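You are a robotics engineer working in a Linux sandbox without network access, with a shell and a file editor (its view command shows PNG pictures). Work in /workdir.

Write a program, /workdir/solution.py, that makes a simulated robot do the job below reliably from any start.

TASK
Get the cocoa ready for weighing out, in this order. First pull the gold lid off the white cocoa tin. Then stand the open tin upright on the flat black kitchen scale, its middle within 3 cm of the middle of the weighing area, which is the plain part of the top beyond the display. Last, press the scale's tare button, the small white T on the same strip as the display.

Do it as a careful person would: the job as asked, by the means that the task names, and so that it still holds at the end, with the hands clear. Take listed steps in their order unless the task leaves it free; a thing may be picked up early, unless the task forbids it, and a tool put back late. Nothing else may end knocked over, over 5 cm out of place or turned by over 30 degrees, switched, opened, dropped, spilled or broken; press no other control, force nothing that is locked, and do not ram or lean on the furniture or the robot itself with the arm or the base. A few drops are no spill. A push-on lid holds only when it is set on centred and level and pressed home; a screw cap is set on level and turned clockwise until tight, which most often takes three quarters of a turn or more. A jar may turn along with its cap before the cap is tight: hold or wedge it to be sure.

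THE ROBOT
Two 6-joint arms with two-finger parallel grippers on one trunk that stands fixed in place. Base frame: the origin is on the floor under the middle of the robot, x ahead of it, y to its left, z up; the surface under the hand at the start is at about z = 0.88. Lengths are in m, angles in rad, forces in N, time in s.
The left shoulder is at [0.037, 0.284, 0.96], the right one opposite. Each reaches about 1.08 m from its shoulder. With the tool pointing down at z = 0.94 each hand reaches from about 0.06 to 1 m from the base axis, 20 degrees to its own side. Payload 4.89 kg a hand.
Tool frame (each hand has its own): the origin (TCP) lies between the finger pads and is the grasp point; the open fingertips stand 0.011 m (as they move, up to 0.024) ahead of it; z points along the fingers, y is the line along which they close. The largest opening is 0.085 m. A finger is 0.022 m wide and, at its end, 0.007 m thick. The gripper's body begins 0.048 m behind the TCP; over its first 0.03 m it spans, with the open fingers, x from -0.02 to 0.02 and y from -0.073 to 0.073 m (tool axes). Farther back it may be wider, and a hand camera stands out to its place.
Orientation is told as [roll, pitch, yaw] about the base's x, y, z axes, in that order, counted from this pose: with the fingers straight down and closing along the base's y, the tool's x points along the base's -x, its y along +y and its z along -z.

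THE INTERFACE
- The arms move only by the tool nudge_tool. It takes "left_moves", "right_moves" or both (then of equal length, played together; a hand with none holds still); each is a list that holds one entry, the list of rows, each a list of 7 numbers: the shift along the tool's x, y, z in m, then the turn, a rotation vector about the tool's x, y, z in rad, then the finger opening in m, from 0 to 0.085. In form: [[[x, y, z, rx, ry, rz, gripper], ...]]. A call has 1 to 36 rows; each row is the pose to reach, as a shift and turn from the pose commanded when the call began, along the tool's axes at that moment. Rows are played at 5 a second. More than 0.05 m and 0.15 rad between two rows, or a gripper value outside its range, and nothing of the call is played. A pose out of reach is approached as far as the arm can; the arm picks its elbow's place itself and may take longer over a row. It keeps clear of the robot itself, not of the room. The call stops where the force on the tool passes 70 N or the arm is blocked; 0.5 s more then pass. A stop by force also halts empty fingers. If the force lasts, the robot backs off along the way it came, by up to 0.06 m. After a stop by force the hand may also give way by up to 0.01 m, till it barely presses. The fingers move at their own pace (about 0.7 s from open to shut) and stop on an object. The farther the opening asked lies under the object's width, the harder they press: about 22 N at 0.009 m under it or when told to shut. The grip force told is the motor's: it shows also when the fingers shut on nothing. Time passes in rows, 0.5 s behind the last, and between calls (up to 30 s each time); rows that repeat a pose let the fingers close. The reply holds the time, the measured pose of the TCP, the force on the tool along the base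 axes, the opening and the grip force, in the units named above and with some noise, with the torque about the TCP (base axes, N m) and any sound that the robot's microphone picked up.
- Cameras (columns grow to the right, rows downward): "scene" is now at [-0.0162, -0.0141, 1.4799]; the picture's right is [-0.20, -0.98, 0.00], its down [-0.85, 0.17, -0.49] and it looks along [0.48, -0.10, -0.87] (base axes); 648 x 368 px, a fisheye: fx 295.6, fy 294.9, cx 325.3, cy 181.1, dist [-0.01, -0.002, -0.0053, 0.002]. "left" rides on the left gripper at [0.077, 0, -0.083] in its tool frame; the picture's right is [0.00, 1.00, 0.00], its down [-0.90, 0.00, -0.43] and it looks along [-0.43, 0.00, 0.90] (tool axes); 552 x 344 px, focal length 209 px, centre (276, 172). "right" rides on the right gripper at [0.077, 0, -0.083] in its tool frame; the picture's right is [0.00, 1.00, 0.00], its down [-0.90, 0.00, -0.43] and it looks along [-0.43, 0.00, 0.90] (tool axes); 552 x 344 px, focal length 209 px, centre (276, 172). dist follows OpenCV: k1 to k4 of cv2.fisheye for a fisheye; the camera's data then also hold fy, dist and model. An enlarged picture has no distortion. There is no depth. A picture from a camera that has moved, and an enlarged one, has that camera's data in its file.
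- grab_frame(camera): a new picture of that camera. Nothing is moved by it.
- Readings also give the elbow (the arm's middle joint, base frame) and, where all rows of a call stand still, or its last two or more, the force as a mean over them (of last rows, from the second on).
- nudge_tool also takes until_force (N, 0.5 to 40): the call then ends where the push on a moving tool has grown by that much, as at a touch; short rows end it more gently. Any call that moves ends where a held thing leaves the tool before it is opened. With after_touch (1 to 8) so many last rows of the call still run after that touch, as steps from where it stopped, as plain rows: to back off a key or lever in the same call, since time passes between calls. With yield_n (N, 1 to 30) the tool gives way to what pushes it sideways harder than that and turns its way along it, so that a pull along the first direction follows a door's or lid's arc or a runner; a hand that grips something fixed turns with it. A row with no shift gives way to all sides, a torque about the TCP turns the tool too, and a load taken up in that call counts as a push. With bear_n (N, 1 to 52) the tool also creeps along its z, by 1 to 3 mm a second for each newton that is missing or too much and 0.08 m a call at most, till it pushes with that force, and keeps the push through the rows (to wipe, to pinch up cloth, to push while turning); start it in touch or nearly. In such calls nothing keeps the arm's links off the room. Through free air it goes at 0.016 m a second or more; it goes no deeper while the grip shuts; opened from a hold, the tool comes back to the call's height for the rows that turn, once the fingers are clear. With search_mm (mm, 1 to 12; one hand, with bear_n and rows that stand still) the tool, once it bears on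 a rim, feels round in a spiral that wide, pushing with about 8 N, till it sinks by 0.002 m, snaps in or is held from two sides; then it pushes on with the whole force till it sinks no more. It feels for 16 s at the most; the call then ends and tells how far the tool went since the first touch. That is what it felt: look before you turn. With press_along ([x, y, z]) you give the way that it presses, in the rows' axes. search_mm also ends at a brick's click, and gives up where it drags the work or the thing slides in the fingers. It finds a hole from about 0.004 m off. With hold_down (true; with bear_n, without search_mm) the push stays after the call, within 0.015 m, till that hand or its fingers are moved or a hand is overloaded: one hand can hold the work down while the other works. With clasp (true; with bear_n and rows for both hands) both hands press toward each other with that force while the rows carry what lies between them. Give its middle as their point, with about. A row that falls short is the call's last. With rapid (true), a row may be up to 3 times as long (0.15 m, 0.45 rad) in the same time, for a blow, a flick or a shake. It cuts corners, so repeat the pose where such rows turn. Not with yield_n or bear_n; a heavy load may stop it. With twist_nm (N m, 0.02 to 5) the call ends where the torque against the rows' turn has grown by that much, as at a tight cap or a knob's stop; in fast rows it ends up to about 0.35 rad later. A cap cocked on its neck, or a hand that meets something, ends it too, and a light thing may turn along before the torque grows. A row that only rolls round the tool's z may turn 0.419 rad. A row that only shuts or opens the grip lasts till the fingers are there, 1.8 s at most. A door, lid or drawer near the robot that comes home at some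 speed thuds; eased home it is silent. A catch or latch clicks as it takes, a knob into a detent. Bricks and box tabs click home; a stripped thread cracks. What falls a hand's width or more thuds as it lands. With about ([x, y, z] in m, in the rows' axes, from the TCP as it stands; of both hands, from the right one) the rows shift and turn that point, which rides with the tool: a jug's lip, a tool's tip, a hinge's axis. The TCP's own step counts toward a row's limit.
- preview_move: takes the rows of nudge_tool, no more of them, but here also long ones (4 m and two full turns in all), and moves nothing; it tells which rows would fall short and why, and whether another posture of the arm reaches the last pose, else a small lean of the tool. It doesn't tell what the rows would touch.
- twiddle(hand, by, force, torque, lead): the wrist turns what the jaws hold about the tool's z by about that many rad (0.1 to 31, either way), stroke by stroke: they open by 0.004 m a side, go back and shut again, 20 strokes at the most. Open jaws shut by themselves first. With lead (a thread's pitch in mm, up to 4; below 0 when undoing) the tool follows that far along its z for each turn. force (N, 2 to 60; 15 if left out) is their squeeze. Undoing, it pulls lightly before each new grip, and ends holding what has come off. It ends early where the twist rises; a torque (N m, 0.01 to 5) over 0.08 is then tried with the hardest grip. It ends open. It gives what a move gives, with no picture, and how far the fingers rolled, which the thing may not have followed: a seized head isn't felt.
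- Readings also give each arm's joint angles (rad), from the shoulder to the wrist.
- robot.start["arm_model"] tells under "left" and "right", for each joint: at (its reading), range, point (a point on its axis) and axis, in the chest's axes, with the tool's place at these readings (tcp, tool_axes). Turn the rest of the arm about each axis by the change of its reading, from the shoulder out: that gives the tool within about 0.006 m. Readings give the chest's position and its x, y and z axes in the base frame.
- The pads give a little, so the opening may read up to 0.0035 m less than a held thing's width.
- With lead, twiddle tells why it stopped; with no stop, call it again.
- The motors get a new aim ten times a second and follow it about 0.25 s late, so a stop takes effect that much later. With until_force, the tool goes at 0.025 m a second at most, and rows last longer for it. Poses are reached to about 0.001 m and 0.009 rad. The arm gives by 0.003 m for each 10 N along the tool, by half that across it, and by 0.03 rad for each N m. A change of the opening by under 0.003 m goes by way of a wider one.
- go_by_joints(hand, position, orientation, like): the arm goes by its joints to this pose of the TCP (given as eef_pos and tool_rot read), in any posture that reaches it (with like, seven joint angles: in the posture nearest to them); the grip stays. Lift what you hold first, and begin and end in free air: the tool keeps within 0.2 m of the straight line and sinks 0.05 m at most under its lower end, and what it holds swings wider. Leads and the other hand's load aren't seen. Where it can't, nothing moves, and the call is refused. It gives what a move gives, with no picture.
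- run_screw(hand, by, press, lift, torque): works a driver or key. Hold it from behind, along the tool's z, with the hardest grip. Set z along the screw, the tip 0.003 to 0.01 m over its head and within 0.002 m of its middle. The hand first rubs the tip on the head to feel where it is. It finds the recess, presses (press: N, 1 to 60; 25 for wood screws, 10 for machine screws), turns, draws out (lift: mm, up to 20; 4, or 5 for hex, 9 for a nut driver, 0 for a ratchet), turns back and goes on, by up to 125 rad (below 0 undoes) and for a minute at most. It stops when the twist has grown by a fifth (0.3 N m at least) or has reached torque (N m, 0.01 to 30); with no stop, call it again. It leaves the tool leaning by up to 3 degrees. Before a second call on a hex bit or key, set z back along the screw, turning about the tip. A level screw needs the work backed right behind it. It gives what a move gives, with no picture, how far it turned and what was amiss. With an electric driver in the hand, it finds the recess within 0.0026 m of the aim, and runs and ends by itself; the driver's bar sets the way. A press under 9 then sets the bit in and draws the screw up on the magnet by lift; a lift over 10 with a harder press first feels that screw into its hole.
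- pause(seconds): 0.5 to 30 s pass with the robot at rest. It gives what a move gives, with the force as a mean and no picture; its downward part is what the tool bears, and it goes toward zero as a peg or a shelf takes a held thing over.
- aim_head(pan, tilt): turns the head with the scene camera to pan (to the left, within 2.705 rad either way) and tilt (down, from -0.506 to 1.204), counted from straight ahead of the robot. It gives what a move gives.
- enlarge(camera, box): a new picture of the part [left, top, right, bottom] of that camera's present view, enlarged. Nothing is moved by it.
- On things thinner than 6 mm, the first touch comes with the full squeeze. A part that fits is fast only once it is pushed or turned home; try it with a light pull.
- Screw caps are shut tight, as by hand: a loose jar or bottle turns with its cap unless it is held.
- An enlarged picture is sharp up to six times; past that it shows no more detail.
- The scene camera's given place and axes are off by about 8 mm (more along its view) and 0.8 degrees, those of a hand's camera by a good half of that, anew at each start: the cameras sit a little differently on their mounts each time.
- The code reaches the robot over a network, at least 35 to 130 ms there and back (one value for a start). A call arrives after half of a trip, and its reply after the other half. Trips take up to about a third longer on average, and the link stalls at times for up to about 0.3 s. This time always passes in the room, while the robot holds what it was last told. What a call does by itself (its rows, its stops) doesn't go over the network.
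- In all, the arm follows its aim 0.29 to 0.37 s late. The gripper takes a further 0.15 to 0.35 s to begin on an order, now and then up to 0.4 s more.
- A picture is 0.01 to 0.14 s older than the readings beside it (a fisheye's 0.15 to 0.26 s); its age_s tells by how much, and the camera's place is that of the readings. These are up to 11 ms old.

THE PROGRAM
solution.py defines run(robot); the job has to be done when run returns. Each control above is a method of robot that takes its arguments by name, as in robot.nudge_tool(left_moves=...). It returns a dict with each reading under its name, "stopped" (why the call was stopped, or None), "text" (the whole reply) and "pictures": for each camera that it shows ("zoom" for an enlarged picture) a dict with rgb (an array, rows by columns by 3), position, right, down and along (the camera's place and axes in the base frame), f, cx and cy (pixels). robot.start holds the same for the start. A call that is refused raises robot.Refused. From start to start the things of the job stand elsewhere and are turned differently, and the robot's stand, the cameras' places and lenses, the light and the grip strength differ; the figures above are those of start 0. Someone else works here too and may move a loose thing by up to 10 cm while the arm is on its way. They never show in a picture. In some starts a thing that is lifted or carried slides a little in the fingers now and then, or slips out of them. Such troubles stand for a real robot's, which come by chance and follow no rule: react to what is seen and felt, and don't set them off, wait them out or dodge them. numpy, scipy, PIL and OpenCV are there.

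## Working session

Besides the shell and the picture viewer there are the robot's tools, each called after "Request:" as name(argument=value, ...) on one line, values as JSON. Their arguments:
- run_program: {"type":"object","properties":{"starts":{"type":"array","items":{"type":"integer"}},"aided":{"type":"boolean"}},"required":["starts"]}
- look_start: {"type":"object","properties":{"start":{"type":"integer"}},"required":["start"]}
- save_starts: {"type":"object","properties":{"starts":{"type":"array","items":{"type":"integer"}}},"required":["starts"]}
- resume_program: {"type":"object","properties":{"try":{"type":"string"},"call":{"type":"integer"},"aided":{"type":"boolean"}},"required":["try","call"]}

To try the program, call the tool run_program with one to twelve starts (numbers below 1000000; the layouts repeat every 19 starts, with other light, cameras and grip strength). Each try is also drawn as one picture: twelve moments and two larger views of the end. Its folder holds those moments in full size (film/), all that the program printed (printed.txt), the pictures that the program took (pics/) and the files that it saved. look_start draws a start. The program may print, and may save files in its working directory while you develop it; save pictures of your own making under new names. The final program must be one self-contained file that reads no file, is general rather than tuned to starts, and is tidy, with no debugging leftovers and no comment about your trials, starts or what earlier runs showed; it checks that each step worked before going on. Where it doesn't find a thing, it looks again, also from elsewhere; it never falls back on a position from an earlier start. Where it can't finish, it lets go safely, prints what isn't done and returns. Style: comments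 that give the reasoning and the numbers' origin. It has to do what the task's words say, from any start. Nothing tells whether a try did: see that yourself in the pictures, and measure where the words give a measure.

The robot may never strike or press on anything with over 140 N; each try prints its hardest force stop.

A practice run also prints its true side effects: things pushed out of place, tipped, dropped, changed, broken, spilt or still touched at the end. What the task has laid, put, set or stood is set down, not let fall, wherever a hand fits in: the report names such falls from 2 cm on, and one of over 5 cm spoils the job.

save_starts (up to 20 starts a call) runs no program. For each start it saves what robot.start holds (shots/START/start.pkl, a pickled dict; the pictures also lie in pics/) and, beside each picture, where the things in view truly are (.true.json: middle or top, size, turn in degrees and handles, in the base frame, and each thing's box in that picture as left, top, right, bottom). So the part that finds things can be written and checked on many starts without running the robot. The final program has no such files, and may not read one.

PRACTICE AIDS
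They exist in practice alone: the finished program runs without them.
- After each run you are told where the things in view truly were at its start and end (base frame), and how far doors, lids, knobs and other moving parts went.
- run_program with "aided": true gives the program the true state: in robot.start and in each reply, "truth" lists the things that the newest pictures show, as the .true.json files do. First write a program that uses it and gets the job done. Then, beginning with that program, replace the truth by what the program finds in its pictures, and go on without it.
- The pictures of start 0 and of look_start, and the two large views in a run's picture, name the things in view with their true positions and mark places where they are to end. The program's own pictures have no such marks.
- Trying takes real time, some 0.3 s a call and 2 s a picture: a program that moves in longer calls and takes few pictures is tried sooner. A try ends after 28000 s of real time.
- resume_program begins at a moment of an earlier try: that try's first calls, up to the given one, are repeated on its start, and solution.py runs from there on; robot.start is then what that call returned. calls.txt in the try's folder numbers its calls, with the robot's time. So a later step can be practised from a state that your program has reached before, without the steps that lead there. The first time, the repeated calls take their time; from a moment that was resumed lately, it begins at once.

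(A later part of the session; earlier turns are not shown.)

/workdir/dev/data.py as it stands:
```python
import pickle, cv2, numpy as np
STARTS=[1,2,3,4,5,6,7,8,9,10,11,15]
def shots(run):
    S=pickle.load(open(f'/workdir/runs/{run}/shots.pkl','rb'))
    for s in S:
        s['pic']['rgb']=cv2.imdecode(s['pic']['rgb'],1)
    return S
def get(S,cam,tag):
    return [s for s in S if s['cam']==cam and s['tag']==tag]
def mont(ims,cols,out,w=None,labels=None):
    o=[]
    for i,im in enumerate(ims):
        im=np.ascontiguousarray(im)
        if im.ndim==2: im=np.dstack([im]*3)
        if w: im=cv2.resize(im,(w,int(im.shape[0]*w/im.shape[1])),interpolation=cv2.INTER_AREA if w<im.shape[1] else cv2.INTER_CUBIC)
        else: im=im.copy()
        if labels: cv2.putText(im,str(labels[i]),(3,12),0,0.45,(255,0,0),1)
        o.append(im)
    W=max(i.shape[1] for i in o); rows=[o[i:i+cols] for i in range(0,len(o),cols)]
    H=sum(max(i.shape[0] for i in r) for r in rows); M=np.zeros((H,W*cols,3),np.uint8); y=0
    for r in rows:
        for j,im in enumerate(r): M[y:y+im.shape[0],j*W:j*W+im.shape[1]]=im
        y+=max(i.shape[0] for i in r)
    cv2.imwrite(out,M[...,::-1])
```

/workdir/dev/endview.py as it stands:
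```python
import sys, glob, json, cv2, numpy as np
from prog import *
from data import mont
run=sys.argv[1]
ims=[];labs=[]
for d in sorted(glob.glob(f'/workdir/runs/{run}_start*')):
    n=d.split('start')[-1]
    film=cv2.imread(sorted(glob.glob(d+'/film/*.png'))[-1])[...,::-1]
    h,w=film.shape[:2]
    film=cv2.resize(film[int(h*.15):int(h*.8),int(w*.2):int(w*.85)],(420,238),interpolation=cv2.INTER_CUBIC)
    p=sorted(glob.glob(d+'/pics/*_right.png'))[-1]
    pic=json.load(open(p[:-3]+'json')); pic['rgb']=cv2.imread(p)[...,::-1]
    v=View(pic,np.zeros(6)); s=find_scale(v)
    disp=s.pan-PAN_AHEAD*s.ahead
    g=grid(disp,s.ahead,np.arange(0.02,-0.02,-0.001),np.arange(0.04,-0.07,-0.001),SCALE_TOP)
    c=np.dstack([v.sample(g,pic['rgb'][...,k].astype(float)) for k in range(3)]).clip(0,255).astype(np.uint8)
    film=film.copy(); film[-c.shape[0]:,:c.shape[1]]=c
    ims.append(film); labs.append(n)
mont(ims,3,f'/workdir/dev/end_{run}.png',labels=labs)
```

View /workdir/dev/end_024.png

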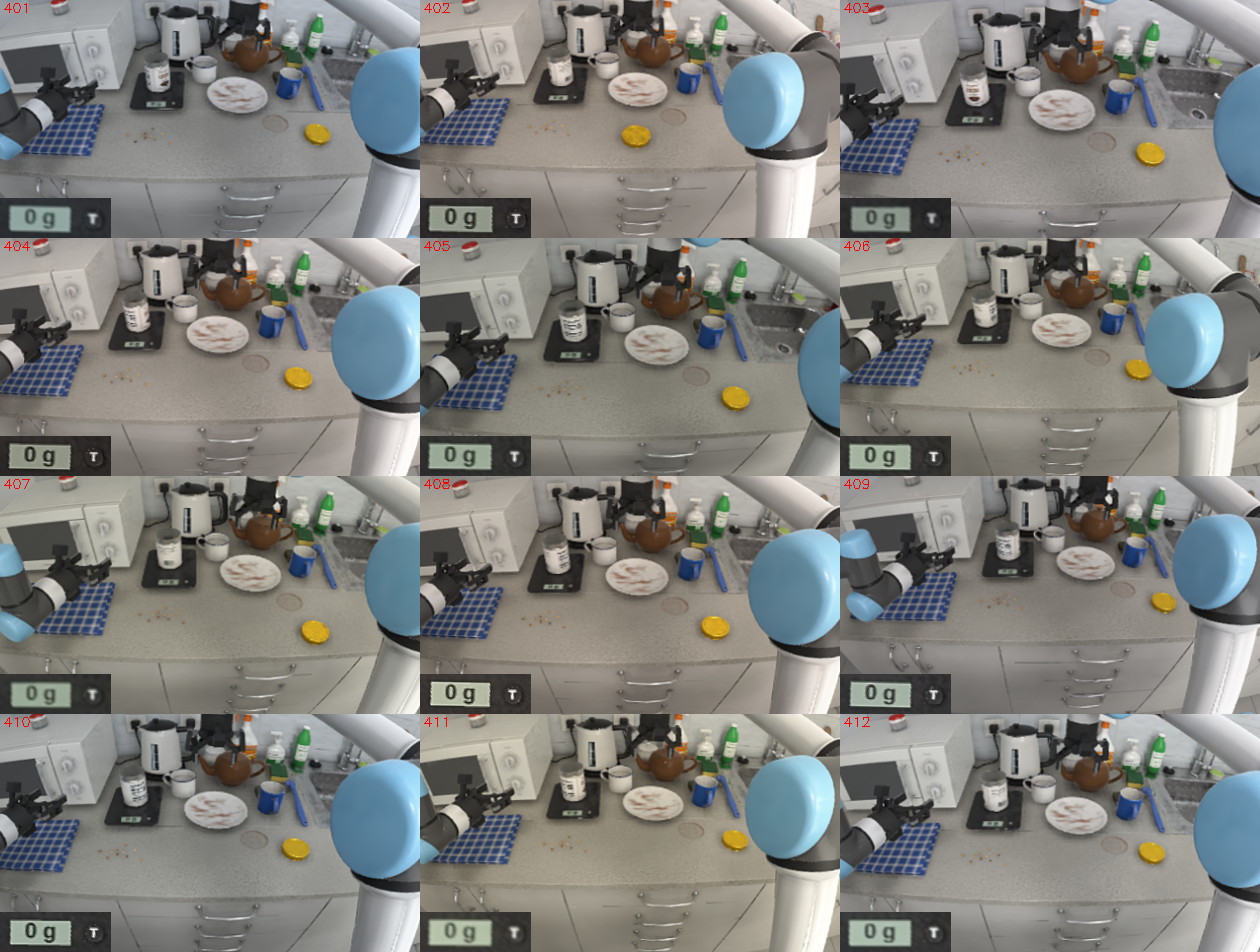

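Request:
run_program(starts=[413,414,415,416,417,418,419,7351,28644,150977,603218,987001], aided=false)

```text
start 413: the program ran to its end; ended at 148 s after 73 calls; force stops 0; side effects: none; picture: runs/025_start413/film.png
truly, at the start (base frame, m): cocoa tin middle [0.461, -0.123, 0.943], turned -89.0 degrees; kitchen scale pan top [0.718, 0.135, 0.898], turned -90.0 degrees; kitchen scale tare button middle [0.614, 0.08, 0.899], slid to -0.0 (shut 0.0, open 0.002); microwave power dial middle [0.691, 0.326, 1.074], turned to 180.0 degrees (shut 0.0, open 180.0); lid middle [0.461, -0.123, 1.0], turned -89.0 degrees; microwave timer dial middle [0.691, 0.326, 0.977], turned to 0.0 degrees (shut 0.0, open 300.0); mug middle [0.68, -0.3, 0.927], turned 180.0 degrees; used plate middle [0.67, -0.125, 0.89], turned -90.0 degrees; tea towel middle [0.513, 0.47, 0.883], its own corners [[0.399, 0.303, 0.881], [0.404, 0.305, 0.883], [0.403, 0.311, 0.884], [0.403, 0.316, 0.886]], 27% lying open; kitchen scale middle [0.7, 0.135, 0.889], turned -90.0 degrees; microwave door middle [0.718, 0.556, 1.021], turned to 0.0 degrees (shut 0.0, open 100.0); worn sponge middle [0.782, -0.315, 0.892]; teapot lid middle [0.875, -0.194, 1.009], turned -90.0 degrees; dish brush middle [0.728, -0.405, 0.9], turned 0.0 degrees; top drawer middle [0.562, -0.149, 0.761], slid to 0.0 (shut 0.0, open 0.475); used cup middle [0.795, -0.005, 0.92], turned 70.0 degrees
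truly, at the end (base frame, m): cocoa tin middle [0.718, 0.135, 0.961], turned -75.0 degrees; kitchen scale pan top [0.718, 0.135, 0.898], turned -90.0 degrees; kitchen scale tare button middle [0.614, 0.08, 0.899], slid to -0.0 (shut 0.0, open 0.002); microwave power dial middle [0.691, 0.326, 1.074], turned to 180.0 degrees (shut 0.0, open 180.0); microwave timer dial middle [0.691, 0.326, 0.977], turned to 0.0 degrees (shut 0.0, open 300.0); crumb middle [0.486, 0.208, 0.883], turned -75.0 degrees; used plate middle [0.67, -0.125, 0.89], turned -90.0 degrees; crumb middle [0.483, 0.172, 0.883], turned -4.0 degrees; crumb middle [0.494, 0.158, 0.883], turned -23.0 degrees; crumb middle [0.474, 0.154, 0.882], turned 20.0 degrees; crumb middle [0.482, 0.139, 0.883], turned -66.0 degrees; tea towel middle [0.513, 0.47, 0.883], its own corners [[0.399, 0.303, 0.881], [0.404, 0.305, 0.883], [0.403, 0.311, 0.884], [0.403, 0.316, 0.886]], 27% lying open; crumb middle [0.492, 0.107, 0.882], turned 77.0 degrees; used cup middle [0.795, -0.005, 0.92], turned 70.0 degrees; mug middle [0.68, -0.3, 0.927], turned 180.0 degrees; teapot lid middle [0.875, -0.194, 1.009], turned -90.0 degrees
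truly, parts that move: kitchen scale tare button slides from 0 (shut) to 2 (open) mm: -0 at the start, -0 to 1.4 on the way, -0 at the end; microwave power dial turns from 0 (shut) to 180 (open) degrees: 180 at the start, 180 to 180 on the way, 180 at the end; microwave timer dial turns from 0 (shut) to 300 (open) degrees: 0 at the start, 0 to 0 on the way, 0 at the end; microwave door turns from 0 (shut) to 100 (open) degrees: 0 at the start, 0 to 0 on the way, 0 at the end; top drawer slides from 0 (shut) to 475 (open) mm: 0 at the start, 0 to 0 on the way, 0 at the end; microwave turntable turns from 0 (shut) to 90 (open) degrees: 0 at the start, 0 to 0 on the way, 0 at the end; dial turns from 0 (shut) to 355 (open) degrees: 0 at the start, 0 to 0 on the way, 0 at the end; second drawer slides from 0 (shut) to 475 (open) mm: 0 at the start, 0 to 0 on the way, 0 at the end
Done: the open tin stands on the scale, and the scale is tared.

start 414: the program ran to its end; ended at 150 s after 78 calls; force stops 0; side effects: none; picture: runs/025_start414/film.png
truly, at the start (base frame, m): cocoa tin middle [0.404, -0.173, 0.943], turned -83.0 degrees; kitchen scale pan top [0.718, 0.085, 0.898], turned -90.0 degrees; kitchen scale tare button middle [0.614, 0.03, 0.899], slid to -0.0 (shut 0.0, open 0.002); microwave power dial middle [0.69, 0.276, 1.074], turned to 180.0 degrees (shut 0.0, open 180.0); lid middle [0.404, -0.173, 1.0], turned -83.0 degrees; microwave timer dial middle [0.69, 0.276, 0.977], turned to 0.0 degrees (shut 0.0, open 300.0); kitchen scale middle [0.7, 0.085, 0.889], turned -90.0 degrees; mug middle [0.68, -0.35, 0.927], turned 180.0 degrees; used plate middle [0.67, -0.175, 0.89], turned -90.0 degrees; tea towel middle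 [0.513, 0.42, 0.883], its own corners [[0.399, 0.253, 0.881], [0.404, 0.255, 0.883], [0.403, 0.261, 0.884], [0.403, 0.266, 0.886]], 27% lying open; teapot lid middle [0.875, -0.244, 1.009], turned -90.0 degrees; worn sponge middle [0.782, -0.365, 0.892]; used cup middle [0.795, -0.055, 0.92], turned 70.0 degrees; dish brush middle [0.728, -0.455, 0.9], turned 0.0 degrees; teapot middle [0.875, -0.24, 0.939], turned -90.0 degrees; microwave door middle [0.718, 0.506, 1.021], turned to 0.0 degrees (shut 0.0, open 100.0)
truly, at the end (base frame, m): cocoa tin middle [0.72, 0.083, 0.961], turned -62.0 degrees; kitchen scale pan top [0.718, 0.085, 0.898], turned -90.0 degrees; kitchen scale tare button middle [0.614, 0.03, 0.899], slid to -0.0 (shut 0.0, open 0.002); microwave power dial middle [0.69, 0.276, 1.074], turned to 180.0 degrees (shut 0.0, open 180.0); microwave timer dial middle [0.69, 0.276, 0.977], turned to 0.0 degrees (shut 0.0, open 300.0); crumb middle [0.486, 0.158, 0.883], turned -75.0 degrees; used plate middle [0.67, -0.175, 0.89], turned -90.0 degrees; crumb middle [0.483, 0.122, 0.883], turned -4.0 degrees; crumb middle [0.494, 0.108, 0.883], turned -23.0 degrees; crumb middle [0.474, 0.104, 0.882], turned 20.0 degrees; tea towel middle [0.513, 0.42, 0.883], its own corners [[0.399, 0.253, 0.881], [0.404, 0.255, 0.883], [0.403, 0.261, 0.884], [0.403, 0.266, 0.886]], 27% lying open; crumb middle [0.482, 0.089, 0.883], turned -66.0 degrees; used cup middle [0.795, -0.055, 0.92], turned 70.0 degrees; crumb middle [0.492, 0.057, 0.882], turned 77.0 degrees; mug middle [0.68, -0.35, 0.927], turned 180.0 degrees; teapot lid middle [0.875, -0.244, 1.009], turned -90.0 degrees
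truly, parts that move: kitchen scale tare button slides from 0 (shut) to 2 (open) mm: -0 at the start, -0 to 1.6 on the way, -0 at the end; microwave power dial turns from 0 (shut) to 180 (open) degrees: 180 at the start, 180 to 180 on the way, 180 at the end; microwave timer dial turns from 0 (shut) to 300 (open) degrees: 0 at the start, 0 to 0 on the way, 0 at the end; microwave door turns from 0 (shut) to 100 (open) degrees: 0 at the start, 0 to 0 on the way, 0 at the end; top drawer slides from 0 (shut) to 475 (open) mm: 0 at the start, 0 to 0 on the way, 0 at the end; dial turns from 0 (shut) to 355 (open) degrees: 0 at the start, 0 to 0 on the way, 0 at the end; microwave turntable turns from 0 (shut) to 90 (open) degrees: 0 at the start, 0 to 0 on the way, 0 at the end; second drawer slides from 0 (shut) to 475 (open) mm: 0 at the start, 0 to 0 on the way, 0 at the end
Done: the open tin stands on the scale, and the scale is tared.

start 415: the program ran to its end; ended at 149 s after 73 calls; force stops 0; side effects: none; picture: runs/025_start415/film.png
truly, at the start (base frame, m): cocoa tin middle [0.555, -0.174, 0.943], turned 133.0 degrees; kitchen scale pan top [0.818, 0.135, 0.898], turned -90.0 degrees; kitchen scale tare button middle [0.714, 0.08, 0.899], slid to -0.0 (shut 0.0, open 0.002); lid middle [0.555, -0.174, 1.0], turned 133.0 degrees; mug middle [0.78, -0.3, 0.927], turned 180.0 degrees; used plate middle [0.77, -0.125, 0.89], turned -90.0 degrees; microwave power dial middle [0.791, 0.326, 1.074], turned to 180.0 degrees (shut 0.0, open 180.0)
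truly, at the end (base frame, m): cocoa tin middle [0.815, 0.134, 0.961], turned 145.0 degrees; kitchen scale pan top [0.818, 0.135, 0.898], turned -90.0 degrees; kitchen scale tare button middle [0.714, 0.08, 0.899], slid to -0.0 (shut 0.0, open 0.002); microwave power dial middle [0.791, 0.326, 1.074], turned to 180.0 degrees (shut 0.0, open 180.0); microwave timer dial middle [0.791, 0.326, 0.977], turned to 0.0 degrees (shut 0.0, open 300.0); crumb middle [0.586, 0.208, 0.883], turned -75.0 degrees; used plate middle [0.77, -0.125, 0.89], turned -90.0 degrees; crumb middle [0.583, 0.172, 0.883], turned -4.0 degrees; crumb middle [0.594, 0.158, 0.883], turned -23.0 degrees; crumb middle [0.574, 0.154, 0.882], turned 20.0 degrees; crumb middle [0.582, 0.139, 0.883], turned -66.0 degrees; tea towel middle [0.613, 0.47, 0.883], its own corners [[0.499, 0.303, 0.881], [0.504, 0.305, 0.883], [0.503, 0.311, 0.884], [0.503, 0.316, 0.886]], 27% lying open; used cup middle [0.895, -0.005, 0.92], turned 70.0 degrees; crumb middle [0.592, 0.107, 0.882], turned 77.0 degrees; mug middle [0.78, -0.3, 0.927], turned 180.0 degrees; teapot lid middle [0.975, -0.194, 1.009], turned -90.0 degrees
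truly, parts that move: kitchen scale tare button slides from 0 (shut) to 2 (open) mm: -0 at the start, -0 to 1.5 on the way, -0 at the end; microwave power dial turns from 0 (shut) to 180 (open) degrees: 180 at the start, 180 to 180 on the way, 180 at the end; microwave timer dial turns from 0 (shut) to 300 (open) degrees: 0 at the start, 0 to 0 on the way, 0 at the end; microwave door turns from 0 (shut) to 100 (open) degrees: 0 at the start, 0 to 0 on the way, 0 at the end; top drawer slides from 0 (shut) to 475 (open) mm: 0 at the start, 0 to 0 on the way, 0 at the end; second drawer slides from 0 (shut) to 475 (open) mm: 0 at the start, 0 to 0 on the way, 0 at the end; kettle lid turns from 0 (shut) to 82 (open) degrees: -0 at the start, -0 to -0 on the way, -0 at the end
Done: the open tin stands on the scale, and the scale is tared.

start 416: the program ran to its end; ended at 142 s after 73 calls; force stops 0; side effects: none; picture: runs/025_start416/film.png
truly, at the start (base frame, m): cocoa tin middle [0.482, -0.036, 0.943], turned -80.0 degrees; kitchen scale pan top [0.818, 0.185, 0.898], turned -90.0 degrees; kitchen scale tare button middle [0.714, 0.13, 0.899], slid to -0.0 (shut 0.0, open 0.002); lid middle [0.482, -0.036, 1.0], turned -80.0 degrees; microwave power dial middle [0.791, 0.376, 1.074], turned to 180.0 degrees (shut 0.0, open 180.0); microwave timer dial middle [0.791, 0.376, 0.977], turned to 0.0 degrees (shut 0.0, open 300.0); kitchen scale middle [0.8, 0.185, 0.889], turned -90.0 degrees; tea towel middle [0.613, 0.52, 0.883], its own corners [[0.499, 0.353, 0.881], [0.504, 0.355, 0.883], [0.503, 0.361, 0.884], [0.503, 0.366, 0.886]], 27% lying open
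truly, at the end (base frame, m): cocoa tin middle [0.819, 0.184, 0.961], turned -73.0 degrees; kitchen scale pan top [0.818, 0.185, 0.898], turned -90.0 degrees; kitchen scale tare button middle [0.714, 0.13, 0.899], slid to -0.0 (shut 0.0, open 0.002); microwave power dial middle [0.791, 0.376, 1.074], turned to 180.0 degrees (shut 0.0, open 180.0); microwave timer dial middle [0.791, 0.376, 0.977], turned to 0.0 degrees (shut 0.0, open 300.0); crumb middle [0.586, 0.258, 0.883], turned -75.0 degrees; used plate middle [0.77, -0.075, 0.89], turned -90.0 degrees; crumb middle [0.583, 0.222, 0.883], turned -4.0 degrees; crumb middle [0.594, 0.208, 0.883], turned -23.0 degrees; crumb middle [0.574, 0.204, 0.882], turned 20.0 degrees; tea towel middle [0.613, 0.52, 0.883], its own corners [[0.499, 0.353, 0.881], [0.504, 0.355, 0.883], [0.503, 0.361, 0.884], [0.503, 0.366, 0.886]], 27% lying open; crumb middle [0.582, 0.189, 0.883], turned -66.0 degrees; crumb middle [0.592, 0.157, 0.882], turned 77.0 degrees; used cup middle [0.895, 0.045, 0.92], turned 70.0 degrees; mug middle [0.78, -0.25, 0.927], turned 180.0 degrees; teapot lid middle [0.975, -0.144, 1.009], turned -90.0 degrees
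truly, parts that move: kitchen scale tare button slides from 0 (shut) to 2 (open) mm: -0 at the start, -0 to 1.5 on the way, -0 at the end; microwave power dial turns from 0 (shut) to 180 (open) degrees: 180 at the start, 180 to 180 on the way, 180 at the end; microwave timer dial turns from 0 (shut) to 300 (open) degrees: 0 at the start, 0 to 0 on the way, 0 at the end; microwave door turns from 0 (shut) to 100 (open) degrees: 0 at the start, 0 to 0 on the way, 0 at the end; top drawer slides from 0 (shut) to 475 (open) mm: 0 at the start, 0 to 0 on the way, 0 at the end; second drawer slides from 0 (shut) to 475 (open) mm: 0 at the start, 0 to 0 on the way, 0 at the end; kettle lid turns from 0 (shut) to 82 (open) degrees: -0 at the start, -0 to -0 on the way, -0 at the end
Done: the open tin stands on the scale, and the scale is tared.

start 417: the program ran to its end; ended at 153 s after 81 calls; force stops 0; side effects: none; picture: runs/025_start417/film.png
truly, at the start (base frame, m): cocoa tin middle [0.443, -0.052, 0.943], turned -169.0 degrees; kitchen scale pan top [0.768, 0.085, 0.898], turned -90.0 degrees; kitchen scale tare button middle [0.664, 0.03, 0.899], slid to -0.0 (shut 0.0, open 0.002); lid middle [0.443, -0.052, 1.0], turned -169.0 degrees; used plate middle [0.72, -0.175, 0.89], turned -90.0 degrees; microwave power dial middle [0.74, 0.276, 1.074], turned to 180.0 degrees (shut 0.0, open 180.0); mug middle [0.73, -0.35, 0.927], turned 180.0 degrees; used cup middle [0.845, -0.055, 0.92], turned 70.0 degrees; microwave timer dial middle [0.74, 0.276, 0.977], turned to 0.0 degrees (shut 0.0, open 300.0); top drawer middle [0.612, -0.199, 0.761], slid to 0.0 (shut 0.0, open 0.475); kitchen scale middle [0.75, 0.085, 0.889],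 turned -90.0 degrees; teapot lid middle [0.925, -0.244, 1.009], turned -90.0 degrees; tea towel middle [0.563, 0.42, 0.883], its own corners [[0.449, 0.253, 0.881], [0.454, 0.255, 0.883], [0.453, 0.261, 0.884], [0.453, 0.266, 0.886]], 27% lying open
truly, at the end (base frame, m): cocoa tin middle [0.768, 0.082, 0.961], turned -158.0 degrees; kitchen scale pan top [0.768, 0.085, 0.898], turned -90.0 degrees; kitchen scale tare button middle [0.664, 0.03, 0.899], slid to -0.0 (shut 0.0, open 0.002); microwave power dial middle [0.74, 0.276, 1.074], turned to 180.0 degrees (shut 0.0, open 180.0); microwave timer dial middle [0.74, 0.276, 0.977], turned to 0.0 degrees (shut 0.0, open 300.0); crumb middle [0.536, 0.158, 0.883], turned -75.0 degrees; used plate middle [0.72, -0.175, 0.89], turned -90.0 degrees; crumb middle [0.533, 0.122, 0.883], turned -4.0 degrees; crumb middle [0.544, 0.108, 0.883], turned -23.0 degrees; crumb middle [0.524, 0.104, 0.882], turned 20.0 degrees; crumb middle [0.532, 0.089, 0.883], turned -66.0 degrees; tea towel middle [0.563, 0.42, 0.883], its own corners [[0.449, 0.253, 0.881], [0.454, 0.255, 0.883], [0.453, 0.261, 0.884], [0.453, 0.266, 0.886]], 27% lying open; used cup middle [0.845, -0.055, 0.92], turned 70.0 degrees; crumb middle [0.542, 0.057, 0.882], turned 77.0 degrees; mug middle [0.73, -0.35, 0.927], turned 180.0 degrees; teapot lid middle [0.925, -0.244, 1.009], turned -90.0 degrees
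truly, parts that move: kitchen scale tare button slides from 0 (shut) to 2 (open) mm: -0 at the start, -0 to 1.4 on the way, -0 at the end; microwave power dial turns from 0 (shut) to 180 (open) degrees: 180 at the start, 180 to 180 on the way, 180 at the end; microwave timer dial turns from 0 (shut) to 300 (open) degrees: 0 at the start, 0 to 0 on the way, 0 at the end; top drawer slides from 0 (shut) to 475 (open) mm: 0 at the start, 0 to 0 on the way, 0 at the end; microwave door turns from 0 (shut) to 100 (open) degrees: 0 at the start, 0 to 0 on the way, 0 at the end; microwave turntable turns from 0 (shut) to 90 (open) degrees: 0 at the start, 0 to 0 on the way, 0 at the end; dial turns from 0 (shut) to 355 (open) degrees: 0 at the start, 0 to 0 on the way, 0 at the end; second drawer slides from 0 (shut) to 475 (open) mm: 0 at the start, 0 to 0 on the way, 0 at the end
Done: the open tin stands on the scale, and the scale is tared.

start 418: the program ran to its end; ended at 153 s after 78 calls; force stops 0; side effects: none; picture: runs/025_start418/film.png
truly, at the start (base frame, m): cocoa tin middle [0.488, -0.166, 0.943], turned -83.0 degrees; kitchen scale pan top [0.768, 0.135, 0.898], turned -90.0 degrees; kitchen scale tare button middle [0.664, 0.08, 0.899], slid to -0.0 (shut 0.0, open 0.002); lid middle [0.488, -0.166, 1.0], turned -83.0 degrees; microwave power dial middle [0.741, 0.326, 1.074], turned to 180.0 degrees (shut 0.0, open 180.0); microwave timer dial middle [0.741, 0.326, 0.977], turned to 0.0 degrees (shut 0.0, open 300.0); mug middle [0.73, -0.3, 0.927], turned 180.0 degrees; used plate middle [0.72, -0.125, 0.89], turned -90.0 degrees; kitchen scale middle [0.75, 0.135, 0.889], turned -90.0 degrees; tea towel middle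 [0.563, 0.47, 0.883], its own corners [[0.449, 0.303, 0.881], [0.454, 0.305, 0.883], [0.453, 0.311, 0.884], [0.453, 0.316, 0.886]], 27% lying open; worn sponge middle [0.832, -0.315, 0.892]; dish brush middle [0.778, -0.405, 0.9], turned 0.0 degrees; top drawer middle [0.612, -0.149, 0.761], slid to 0.0 (shut 0.0, open 0.475)
truly, at the end (base frame, m): cocoa tin middle [0.767, 0.135, 0.961], turned -67.0 degrees; kitchen scale pan top [0.768, 0.135, 0.898], turned -90.0 degrees; kitchen scale tare button middle [0.664, 0.08, 0.899], slid to -0.0 (shut 0.0, open 0.002); microwave power dial middle [0.741, 0.326, 1.074], turned to 180.0 degrees (shut 0.0, open 180.0); microwave timer dial middle [0.741, 0.326, 0.977], turned to 0.0 degrees (shut 0.0, open 300.0); crumb middle [0.536, 0.208, 0.883], turned -75.0 degrees; used plate middle [0.72, -0.125, 0.89], turned -90.0 degrees; crumb middle [0.533, 0.172, 0.883], turned -4.0 degrees; crumb middle [0.544, 0.158, 0.883], turned -23.0 degrees; crumb middle [0.524, 0.154, 0.882], turned 20.0 degrees; tea towel middle [0.563, 0.47, 0.883], its own corners [[0.449, 0.303, 0.881], [0.454, 0.305, 0.883], [0.453, 0.311, 0.884], [0.453, 0.316, 0.886]], 27% lying open; crumb middle [0.532, 0.139, 0.883], turned -66.0 degrees; used cup middle [0.845, -0.005, 0.92], turned 70.0 degrees; crumb middle [0.542, 0.107, 0.882], turned 77.0 degrees; mug middle [0.73, -0.3, 0.927], turned 180.0 degrees; teapot lid middle [0.925, -0.194, 1.009], turned -90.0 degrees
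truly, parts that move: kitchen scale tare button slides from 0 (shut) to 2 (open) mm: -0 at the start, -0 to 1.4 on the way, -0 at the end; microwave power dial turns from 0 (shut) to 180 (open) degrees: 180 at the start, 180 to 180 on the way, 180 at the end; microwave timer dial turns from 0 (shut) to 300 (open) degrees: 0 at the start, 0 to 0 on the way, 0 at the end; top drawer slides from 0 (shut) to 475 (open) mm: 0 at the start, 0 to 0 on the way, 0 at the end; microwave door turns from 0 (shut) to 100 (open) degrees: 0 at the start, 0 to 0 on the way, 0 at the end; dial turns from 0 (shut) to 355 (open) degrees: 0 at the start, 0 to 0 on the way, 0 at the end; second drawer slides from 0 (shut) to 475 (open) mm: 0 at the start, 0 to 0 on the way, 0 at the end; kettle lid turns from 0 (shut) to 82 (open) degrees: -0 at the start, -0 to -0 on the way, -0 at the end
Done: the open tin stands on the scale, and the scale is tared.

start 419: the program ran to its end; ended at 142 s after 73 calls; force stops 0; side effects: none; picture: runs/025_start419/film.png
truly, at the start (base frame, m): cocoa tin middle [0.559, -0.157, 0.943], turned -1.0 degrees; kitchen scale pan top [0.818, 0.135, 0.898], turned -90.0 degrees; kitchen scale tare button middle [0.714, 0.08, 0.899], slid to -0.0 (shut 0.0, open 0.002); lid middle [0.559, -0.157, 1.0], turned -1.0 degrees; mug middle [0.78, -0.3, 0.927], turned 180.0 degrees; microwave power dial middle [0.791, 0.326, 1.074], turned to 180.0 degrees (shut 0.0, open 180.0); used plate middle [0.77, -0.125, 0.89], turned -90.0 degrees; dish brush middle [0.828, -0.405, 0.9], turned 0.0 degrees; worn sponge middle [0.882, -0.315, 0.892]; microwave timer dial middle [0.791, 0.326, 0.977], turned to 0.0 degrees (shut 0.0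, open 300.0); teapot lid middle [0.975, -0.194, 1.009], turned -90.0 degrees; top drawer middle [0.662, -0.149, 0.761], slid to 0.0 (shut 0.0, open 0.475); tea towel middle [0.613, 0.47, 0.883], its own corners [[0.499, 0.303, 0.881], [0.504, 0.305, 0.883], [0.503, 0.311, 0.884], [0.503, 0.316, 0.886]], 27% lying open; teapot middle [0.975, -0.19, 0.939], turned -90.0 degrees; kitchen scale middle [0.8, 0.135, 0.889], turned -90.0 degrees
truly, at the end (base frame, m): cocoa tin middle [0.821, 0.139, 0.961], turned 11.0 degrees; kitchen scale pan top [0.818, 0.135, 0.898], turned -90.0 degrees; kitchen scale tare button middle [0.714, 0.08, 0.899], slid to -0.0 (shut 0.0, open 0.002); microwave power dial middle [0.791, 0.326, 1.074], turned to 180.0 degrees (shut 0.0, open 180.0); microwave timer dial middle [0.791, 0.326, 0.977], turned to 0.0 degrees (shut 0.0, open 300.0); crumb middle [0.586, 0.208, 0.883], turned -75.0 degrees; used plate middle [0.77, -0.125, 0.89], turned -90.0 degrees; crumb middle [0.559, 0.181, 0.883], turned -59.0 degrees; crumb middle [0.583, 0.172, 0.883], turned -4.0 degrees; crumb middle [0.594, 0.158, 0.883], turned -23.0 degrees; crumb middle [0.574, 0.154, 0.882], turned 20.0 degrees; tea towel middle [0.613, 0.47, 0.883], its own corners [[0.499, 0.303, 0.881], [0.504, 0.305, 0.883], [0.503, 0.311, 0.884], [0.503, 0.316, 0.886]], 27% lying open; crumb middle [0.582, 0.139, 0.883], turned -66.0 degrees; used cup middle [0.895, -0.005, 0.92], turned 70.0 degrees; crumb middle [0.592, 0.107, 0.882], turned 77.0 degrees; mug middle [0.78, -0.3, 0.927], turned 180.0 degrees
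truly, parts that move: kitchen scale tare button slides from 0 (shut) to 2 (open) mm: -0 at the start, -0 to 1.5 on the way, -0 at the end; microwave power dial turns from 0 (shut) to 180 (open) degrees: 180 at the start, 180 to 180 on the way, 180 at the end; microwave timer dial turns from 0 (shut) to 300 (open) degrees: 0 at the start, 0 to 0 on the way, 0 at the end; top drawer slides from 0 (shut) to 475 (open) mm: 0 at the start, 0 to 0 on the way, 0 at the end; microwave door turns from 0 (shut) to 100 (open) degrees: 0 at the start, 0 to 0 on the way, 0 at the end; second drawer slides from 0 (shut) to 475 (open) mm: 0 at the start, 0 to 0 on the way, 0 at the end; kettle lid turns from 0 (shut) to 82 (open) degrees: -0 at the start, -0 to -0 on the way, -0 at the end
Done: the open tin stands on the scale, and the scale is tared.

start 7351: the program ran to its end; ended at 144 s after 73 calls; force stops 0; side effects: none; picture: runs/025_start7351/film.png
truly, at the start (base frame, m): cocoa tin middle [0.482, -0.036, 0.943], turned -80.0 degrees; kitchen scale pan top [0.818, 0.185, 0.898], turned -90.0 degrees; kitchen scale tare button middle [0.714, 0.13, 0.899], slid to -0.0 (shut 0.0, open 0.002); lid middle [0.482, -0.036, 1.0], turned -80.0 degrees; microwave power dial middle [0.79, 0.376, 1.074], turned to 180.0 degrees (shut 0.0, open 180.0); microwave timer dial middle [0.79, 0.376, 0.977], turned to 0.0 degrees (shut 0.0, open 300.0); tea towel middle [0.613, 0.52, 0.883], its own corners [[0.499, 0.353, 0.881], [0.504, 0.355, 0.883], [0.503, 0.362, 0.884], [0.503, 0.366, 0.886]], 27% lying open; kitchen scale middle [0.8, 0.185, 0.889], turned -90.0 degrees; microwave door middle [0.818, 0.606, 1.021], turned to 0.0 degrees (shut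 0.0, open 100.0)
truly, at the end (base frame, m): cocoa tin middle [0.818, 0.182, 0.961], turned -72.0 degrees; kitchen scale pan top [0.818, 0.185, 0.898], turned -90.0 degrees; kitchen scale tare button middle [0.714, 0.13, 0.899], slid to -0.0 (shut 0.0, open 0.002); microwave power dial middle [0.79, 0.376, 1.074], turned to 180.0 degrees (shut 0.0, open 180.0); microwave timer dial middle [0.79, 0.376, 0.977], turned to 0.0 degrees (shut 0.0, open 300.0); crumb middle [0.586, 0.258, 0.883], turned -75.0 degrees; used plate middle [0.77, -0.075, 0.89], turned -90.0 degrees; crumb middle [0.559, 0.231, 0.883], turned -59.0 degrees; crumb middle [0.583, 0.222, 0.883], turned -4.0 degrees; crumb middle [0.594, 0.208, 0.883], turned -23.0 degrees; crumb middle [0.574, 0.204, 0.882], turned 20.0 degrees; tea towel middle [0.613, 0.52, 0.883], its own corners [[0.499, 0.353, 0.881], [0.504, 0.355, 0.883], [0.503, 0.362, 0.884], [0.503, 0.366, 0.886]], 27% lying open; crumb middle [0.582, 0.189, 0.883], turned -66.0 degrees; used cup middle [0.895, 0.045, 0.92], turned 70.0 degrees; crumb middle [0.592, 0.157, 0.882], turned 77.0 degrees; mug middle [0.78, -0.25, 0.927], turned 180.0 degrees
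truly, parts that move: kitchen scale tare button slides from 0 (shut) to 2 (open) mm: -0 at the start, -0 to 1.5 on the way, -0 at the end; microwave power dial turns from 0 (shut) to 180 (open) degrees: 180 at the start, 180 to 180 on the way, 180 at the end; microwave timer dial turns from 0 (shut) to 300 (open) degrees: 0 at the start, 0 to 0 on the way, 0 at the end; microwave door turns from 0 (shut) to 100 (open) degrees: 0 at the start, 0 to 0 on the way, 0 at the end; top drawer slides from 0 (shut) to 475 (open) mm: 0 at the start, 0 to 0 on the way, 0 at the end; second drawer slides from 0 (shut) to 475 (open) mm: 0 at the start, 0 to 0 on the way, 0 at the end; kettle lid turns from 0 (shut) to 82 (open) degrees: -0 at the start, -0 to -0 on the way, -0 at the end
Done: the open tin stands on the scale, and the scale is tared.

start 28644: the program ran to its end; ended at 152 s after 81 calls; force stops 0; side effects: none; picture: runs/025_start28644/film.png
truly, at the start (base frame, m): cocoa tin middle [0.534, 0.056, 0.943], turned 72.0 degrees; kitchen scale pan top [0.768, 0.185, 0.898], turned -90.0 degrees; kitchen scale tare button middle [0.664, 0.13, 0.899], slid to -0.0 (shut 0.0, open 0.002); lid middle [0.534, 0.056, 1.0], turned 72.0 degrees; microwave power dial middle [0.741, 0.376, 1.074], turned to 180.0 degrees (shut 0.0, open 180.0); microwave timer dial middle [0.741, 0.376, 0.977], turned to 0.0 degrees (shut 0.0, open 300.0); tea towel middle [0.563, 0.52, 0.883], its own corners [[0.449, 0.353, 0.881], [0.454, 0.355, 0.883], [0.453, 0.361, 0.884], [0.453, 0.366, 0.886]], 27% lying open
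truly, at the end (base frame, m): cocoa tin middle [0.765, 0.184, 0.961], turned 74.0 degrees; kitchen scale pan top [0.768, 0.185, 0.898], turned -90.0 degrees; kitchen scale tare button middle [0.664, 0.13, 0.899], slid to -0.0 (shut 0.0, open 0.002); microwave power dial middle [0.741, 0.376, 1.074], turned to 180.0 degrees (shut 0.0, open 180.0); microwave timer dial middle [0.741, 0.376, 0.977], turned to 0.0 degrees (shut 0.0, open 300.0); crumb middle [0.536, 0.258, 0.883], turned -75.0 degrees; used plate middle [0.72, -0.075, 0.89], turned -90.0 degrees; crumb middle [0.533, 0.222, 0.883], turned -4.0 degrees; crumb middle [0.544, 0.208, 0.883], turned -23.0 degrees; crumb middle [0.524, 0.204, 0.882], turned 20.0 degrees; tea towel middle [0.563, 0.52, 0.883], its own corners [[0.449, 0.353, 0.881], [0.454, 0.355, 0.883], [0.453, 0.361, 0.884], [0.453, 0.366, 0.886]], 27% lying open; crumb middle [0.532, 0.189, 0.883], turned -66.0 degrees; crumb middle [0.542, 0.157, 0.882], turned 77.0 degrees; used cup middle [0.845, 0.045, 0.92], turned 70.0 degrees; mug middle [0.73, -0.25, 0.927], turned 180.0 degrees; teapot lid middle [0.925, -0.144, 1.009], turned -90.0 degrees
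truly, parts that move: kitchen scale tare button slides from 0 (shut) to 2 (open) mm: -0 at the start, -0 to 1.5 on the way, -0 at the end; microwave power dial turns from 0 (shut) to 180 (open) degrees: 180 at the start, 180 to 180 on the way, 180 at the end; microwave timer dial turns from 0 (shut) to 300 (open) degrees: 0 at the start, 0 to 0 on the way, 0 at the end; microwave door turns from 0 (shut) to 100 (open) degrees: 0 at the start, 0 to 0 on the way, 0 at the end; dial turns from 0 (shut) to 355 (open) degrees: 0 at the start, 0 to 0 on the way, 0 at the end; kettle switch turns from 0 (shut) to 14 (open) degrees: 0 at the start, 0 to 0 on the way, 0 at the end; kettle lid turns from 0 (shut) to 82 (open) degrees: -0 at the start, -0 to -0 on the way, -0 at the end; top drawer slides from 0 (shut) to 475 (open) mm: 0 at the start, 0 to 0 on the way, 0 at the end
Done: the open tin stands on the scale, and the scale is tared.

start 150977: the program ran to its end; ended at 151 s after 78 calls; force stops 0; side effects: none; picture: runs/025_start150977/film.png
truly, at the start (base frame, m): cocoa tin middle [0.493, 0.092, 0.943], turned -151.0 degrees; kitchen scale pan top [0.818, 0.185, 0.898], turned -90.0 degrees; kitchen scale tare button middle [0.714, 0.13, 0.899], slid to -0.0 (shut 0.0, open 0.002); lid middle [0.493, 0.092, 1.0], turned -151.0 degrees; microwave power dial middle [0.79, 0.376, 1.074], turned to 180.0 degrees (shut 0.0, open 180.0); used plate middle [0.77, -0.075, 0.89], turned -90.0 degrees; mug middle [0.78, -0.25, 0.927], turned 180.0 degrees; microwave timer dial middle [0.79, 0.376, 0.977], turned to 0.0 degrees (shut 0.0, open 300.0); tea towel middle [0.613, 0.52, 0.883], its own corners [[0.499, 0.353, 0.881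], [0.504, 0.355, 0.883], [0.503, 0.362, 0.884], [0.503, 0.366, 0.886]], 27% lying open; top drawer middle [0.662, -0.099, 0.761], slid to 0.0 (shut 0.0, open 0.475); worn sponge middle [0.882, -0.265, 0.892]
truly, at the end (base frame, m): cocoa tin middle [0.816, 0.184, 0.961], turned -158.0 degrees; kitchen scale pan top [0.818, 0.185, 0.898], turned -90.0 degrees; kitchen scale tare button middle [0.714, 0.13, 0.899], slid to -0.0 (shut 0.0, open 0.002); microwave power dial middle [0.79, 0.376, 1.074], turned to 180.0 degrees (shut 0.0, open 180.0); microwave timer dial middle [0.79, 0.376, 0.977], turned to 0.0 degrees (shut 0.0, open 300.0); crumb middle [0.586, 0.258, 0.883], turned -75.0 degrees; used plate middle [0.77, -0.075, 0.89], turned -90.0 degrees; crumb middle [0.583, 0.222, 0.883], turned -4.0 degrees; crumb middle [0.594, 0.208, 0.883], turned -23.0 degrees; crumb middle [0.574, 0.204, 0.882], turned 20.0 degrees; crumb middle [0.582, 0.189, 0.883], turned -66.0 degrees; tea towel middle [0.613, 0.52, 0.883], its own corners [[0.499, 0.353, 0.881], [0.504, 0.355, 0.883], [0.503, 0.362, 0.884], [0.503, 0.366, 0.886]], 27% lying open; crumb middle [0.592, 0.157, 0.882], turned 77.0 degrees; used cup middle [0.895, 0.045, 0.92], turned 70.0 degrees; mug middle [0.78, -0.25, 0.927], turned 180.0 degrees; lid middle [0.535, -0.067, 0.889], turned -150.0 degrees
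truly, parts that move: kitchen scale tare button slides from 0 (shut) to 2 (open) mm: -0 at the start, -0 to 1.5 on the way, -0 at the end; microwave power dial turns from 0 (shut) to 180 (open) degrees: 180 at the start, 180 to 180 on the way, 180 at the end; microwave timer dial turns from 0 (shut) to 300 (open) degrees: 0 at the start, 0 to 0 on the way, 0 at the end; top drawer slides from 0 (shut) to 475 (open) mm: 0 at the start, 0 to 0 on the way, 0 at the end; microwave door turns from 0 (shut) to 100 (open) degrees: 0 at the start, 0 to 0 on the way, 0 at the end; second drawer slides from 0 (shut) to 475 (open) mm: 0 at the start, 0 to 0 on the way, 0 at the end; third drawer slides from 0 (shut) to 475 (open) mm: 0 at the start, 0 to 0 on the way, 0 at the end; kettle lid turns from 0 (shut) to 82 (open) degrees: -0 at the start, -0 to -0 on the way, -0 at the end
Done: the open tin stands on the scale, and the scale is tared.

start 603218: the program ran to its end; ended at 155 s after 80 calls; force stops 0; side effects: none; picture: runs/025_start603218/film.png
truly, at the start (base frame, m): cocoa tin middle [0.419, -0.096, 0.943], turned 13.0 degrees; kitchen scale pan top [0.718, 0.135, 0.898], turned -90.0 degrees; kitchen scale tare button middle [0.614, 0.08, 0.899], slid to -0.0 (shut 0.0, open 0.002); microwave power dial middle [0.691, 0.326, 1.074], turned to 180.0 degrees (shut 0.0, open 180.0); microwave timer dial middle [0.691, 0.326, 0.977], turned to 0.0 degrees (shut 0.0, open 300.0); lid middle [0.419, -0.096, 1.0], turned 13.0 degrees; mug middle [0.68, -0.3, 0.927], turned 180.0 degrees; microwave door middle [0.718, 0.556, 1.021], turned to 0.0 degrees (shut 0.0, open 100.0); tea towel middle [0.513, 0.47, 0.883], its own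 corners [[0.399, 0.303, 0.881], [0.404, 0.305, 0.883], [0.403, 0.311, 0.884], [0.403, 0.316, 0.886]], 27% lying open; used plate middle [0.67, -0.125, 0.89], turned -90.0 degrees; kitchen scale middle [0.7, 0.135, 0.889], turned -90.0 degrees; teapot lid middle [0.875, -0.194, 1.009], turned -90.0 degrees; worn sponge middle [0.782, -0.315, 0.892]; dish brush middle [0.728, -0.405, 0.9], turned 0.0 degrees; teapot middle [0.875, -0.19, 0.939], turned -90.0 degrees; used cup middle [0.795, -0.005, 0.92], turned 70.0 degrees
truly, at the end (base frame, m): cocoa tin middle [0.718, 0.136, 0.961], turned 30.0 degrees; kitchen scale pan top [0.718, 0.135, 0.898], turned -90.0 degrees; kitchen scale tare button middle [0.614, 0.08, 0.899], slid to -0.0 (shut 0.0, open 0.002); microwave power dial middle [0.691, 0.326, 1.074], turned to 180.0 degrees (shut 0.0, open 180.0); microwave timer dial middle [0.691, 0.326, 0.977], turned to 0.0 degrees (shut 0.0, open 300.0); crumb middle [0.486, 0.208, 0.883], turned -75.0 degrees; used plate middle [0.67, -0.125, 0.89], turned -90.0 degrees; crumb middle [0.483, 0.172, 0.883], turned -4.0 degrees; crumb middle [0.494, 0.158, 0.883], turned -23.0 degrees; crumb middle [0.474, 0.154, 0.882], turned 20.0 degrees; tea towel middle [0.513, 0.47, 0.883], its own corners [[0.399, 0.303, 0.881], [0.404, 0.305, 0.883], [0.403, 0.311, 0.884], [0.403, 0.316, 0.886]], 27% lying open; crumb middle [0.482, 0.139, 0.883], turned -66.0 degrees; crumb middle [0.492, 0.107, 0.882], turned 77.0 degrees; used cup middle [0.795, -0.005, 0.92], turned 70.0 degrees; mug middle [0.68, -0.3, 0.927], turned 180.0 degrees; teapot lid middle [0.875, -0.194, 1.009], turned -90.0 degrees
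truly, parts that move: kitchen scale tare button slides from 0 (shut) to 2 (open) mm: -0 at the start, -0 to 1.5 on the way, -0 at the end; microwave power dial turns from 0 (shut) to 180 (open) degrees: 180 at the start, 180 to 180 on the way, 180 at the end; microwave timer dial turns from 0 (shut) to 300 (open) degrees: 0 at the start, 0 to 0 on the way, 0 at the end; microwave door turns from 0 (shut) to 100 (open) degrees: 0 at the start, 0 to 0 on the way, 0 at the end; top drawer slides from 0 (shut) to 475 (open) mm: 0 at the start, 0 to 0 on the way, 0 at the end; microwave turntable turns from 0 (shut) to 90 (open) degrees: 0 at the start, 0 to 0 on the way, 0 at the end; dial turns from 0 (shut) to 355 (open) degrees: 0 at the start, 0 to 0 on the way, 0 at the end; second drawer slides from 0 (shut) to 475 (open) mm: 0 at the start, 0 to 0 on the way, 0 at the end
Done: the open tin stands on the scale, and the scale is tared.

start 987001: the program ran to its end; ended at 142 s after 75 calls; force stops 0; side effects: none; picture: runs/025_start987001/film.png
truly, at the start (base frame, m): cocoa tin middle [0.43, -0.073, 0.943], turned 136.0 degrees; kitchen scale pan top [0.768, 0.085, 0.898], turned -90.0 degrees; kitchen scale tare button middle [0.664, 0.03, 0.899], slid to -0.0 (shut 0.0, open 0.002); lid middle [0.43, -0.073, 1.0], turned 136.0 degrees; microwave power dial middle [0.74, 0.276, 1.074], turned to 180.0 degrees (shut 0.0, open 180.0); microwave timer dial middle [0.74, 0.276, 0.977], turned to 0.0 degrees (shut 0.0, open 300.0); used plate middle [0.72, -0.175, 0.89], turned -90.0 degrees; kitchen scale middle [0.75, 0.085, 0.889], turned -90.0 degrees; tea towel middle [0.563, 0.42, 0.883], its own corners [[0.449, 0.253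, 0.881], [0.454, 0.255, 0.883], [0.453, 0.261, 0.884], [0.453, 0.266, 0.886]], 27% lying open; mug middle [0.73, -0.35, 0.927], turned 180.0 degrees; top drawer middle [0.612, -0.199, 0.761], slid to 0.0 (shut 0.0, open 0.475); microwave door middle [0.768, 0.506, 1.021], turned to 0.0 degrees (shut 0.0, open 100.0); used cup middle [0.845, -0.055, 0.92], turned 70.0 degrees; teapot lid middle [0.925, -0.244, 1.009], turned -90.0 degrees
truly, at the end (base frame, m): cocoa tin middle [0.768, 0.079, 0.961], turned 150.0 degrees; kitchen scale pan top [0.768, 0.085, 0.898], turned -90.0 degrees; kitchen scale tare button middle [0.664, 0.03, 0.899], slid to -0.0 (shut 0.0, open 0.002); microwave power dial middle [0.74, 0.276, 1.074], turned to 180.0 degrees (shut 0.0, open 180.0); microwave timer dial middle [0.74, 0.276, 0.977], turned to 0.0 degrees (shut 0.0, open 300.0); crumb middle [0.536, 0.158, 0.883], turned -75.0 degrees; crumb middle [0.533, 0.122, 0.883], turned -4.0 degrees; used plate middle [0.72, -0.175, 0.89], turned -90.0 degrees; crumb middle [0.544, 0.108, 0.883], turned -23.0 degrees; crumb middle [0.524, 0.104, 0.882], turned 20.0 degrees; crumb middle [0.532, 0.089, 0.883], turned -66.0 degrees; tea towel middle [0.563, 0.42, 0.883], its own corners [[0.449, 0.253, 0.881], [0.454, 0.255, 0.883], [0.453, 0.261, 0.884], [0.453, 0.266, 0.886]], 27% lying open; crumb middle [0.542, 0.057, 0.882], turned 77.0 degrees; used cup middle [0.845, -0.055, 0.92], turned 70.0 degrees; mug middle [0.73, -0.35, 0.927], turned 180.0 degrees; teapot lid middle [0.925, -0.244, 1.009], turned -90.0 degrees
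truly, parts that move: kitchen scale tare button slides from 0 (shut) to 2 (open) mm: -0 at the start, -0 to 1.5 on the way, -0 at the end; microwave power dial turns from 0 (shut) to 180 (open) degrees: 180 at the start, 180 to 180 on the way, 180 at the end; microwave timer dial turns from 0 (shut) to 300 (open) degrees: 0 at the start, 0 to 0 on the way, 0 at the end; top drawer slides from 0 (shut) to 475 (open) mm: 0 at the start, 0 to 0 on the way, 0 at the end; microwave door turns from 0 (shut) to 100 (open) degrees: 0 at the start, 0 to 0 on the way, 0 at the end; microwave turntable turns from 0 (shut) to 90 (open) degrees: 0 at the start, 0 to 0 on the way, 0 at the end; dial turns from 0 (shut) to 355 (open) degrees: 0 at the start, 0 to 0 on the way, 0 at the end; second drawer slides from 0 (shut) to 475 (open) mm: 0 at the start, 0 to 0 on the way, 0 at the end
Done: the open tin stands on the scale, and the scale is tared.
```

```bash
cd /workdir/dev && python endview.py 025 && cd /workdir && md5sum solution.py runs/024_start401/solution.py runs/025_start987001/solution.py && cat runs/02[45]_start*/printed.txt | sort | uniq -c && for d in runs/02[45]_start*; do grep -c -i -E "left the tool|thud" $d/calls.txt; done | sort | uniq -c
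```

```text
f73f71c490ef13c87a20ca6eda377c16  solution.py
f73f71c490ef13c87a20ca6eda377c16  runs/024_start401/solution.py
f73f71c490ef13c87a20ca6eda377c16  runs/025_start987001/solution.py
     24 Done: the open tin stands on the scale, and the scale is tared.
     24 0
```

View /workdir/dev/end_025.png

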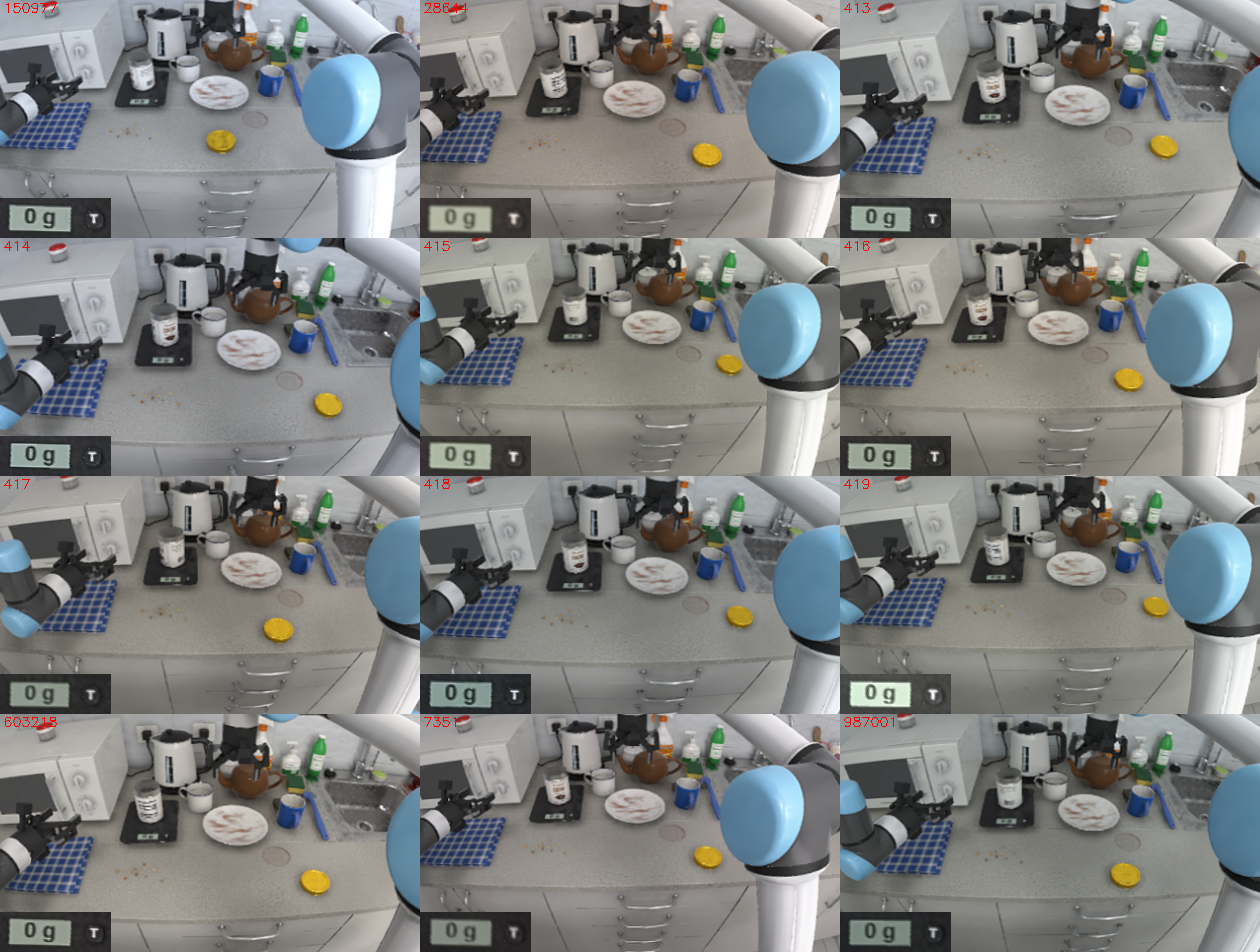

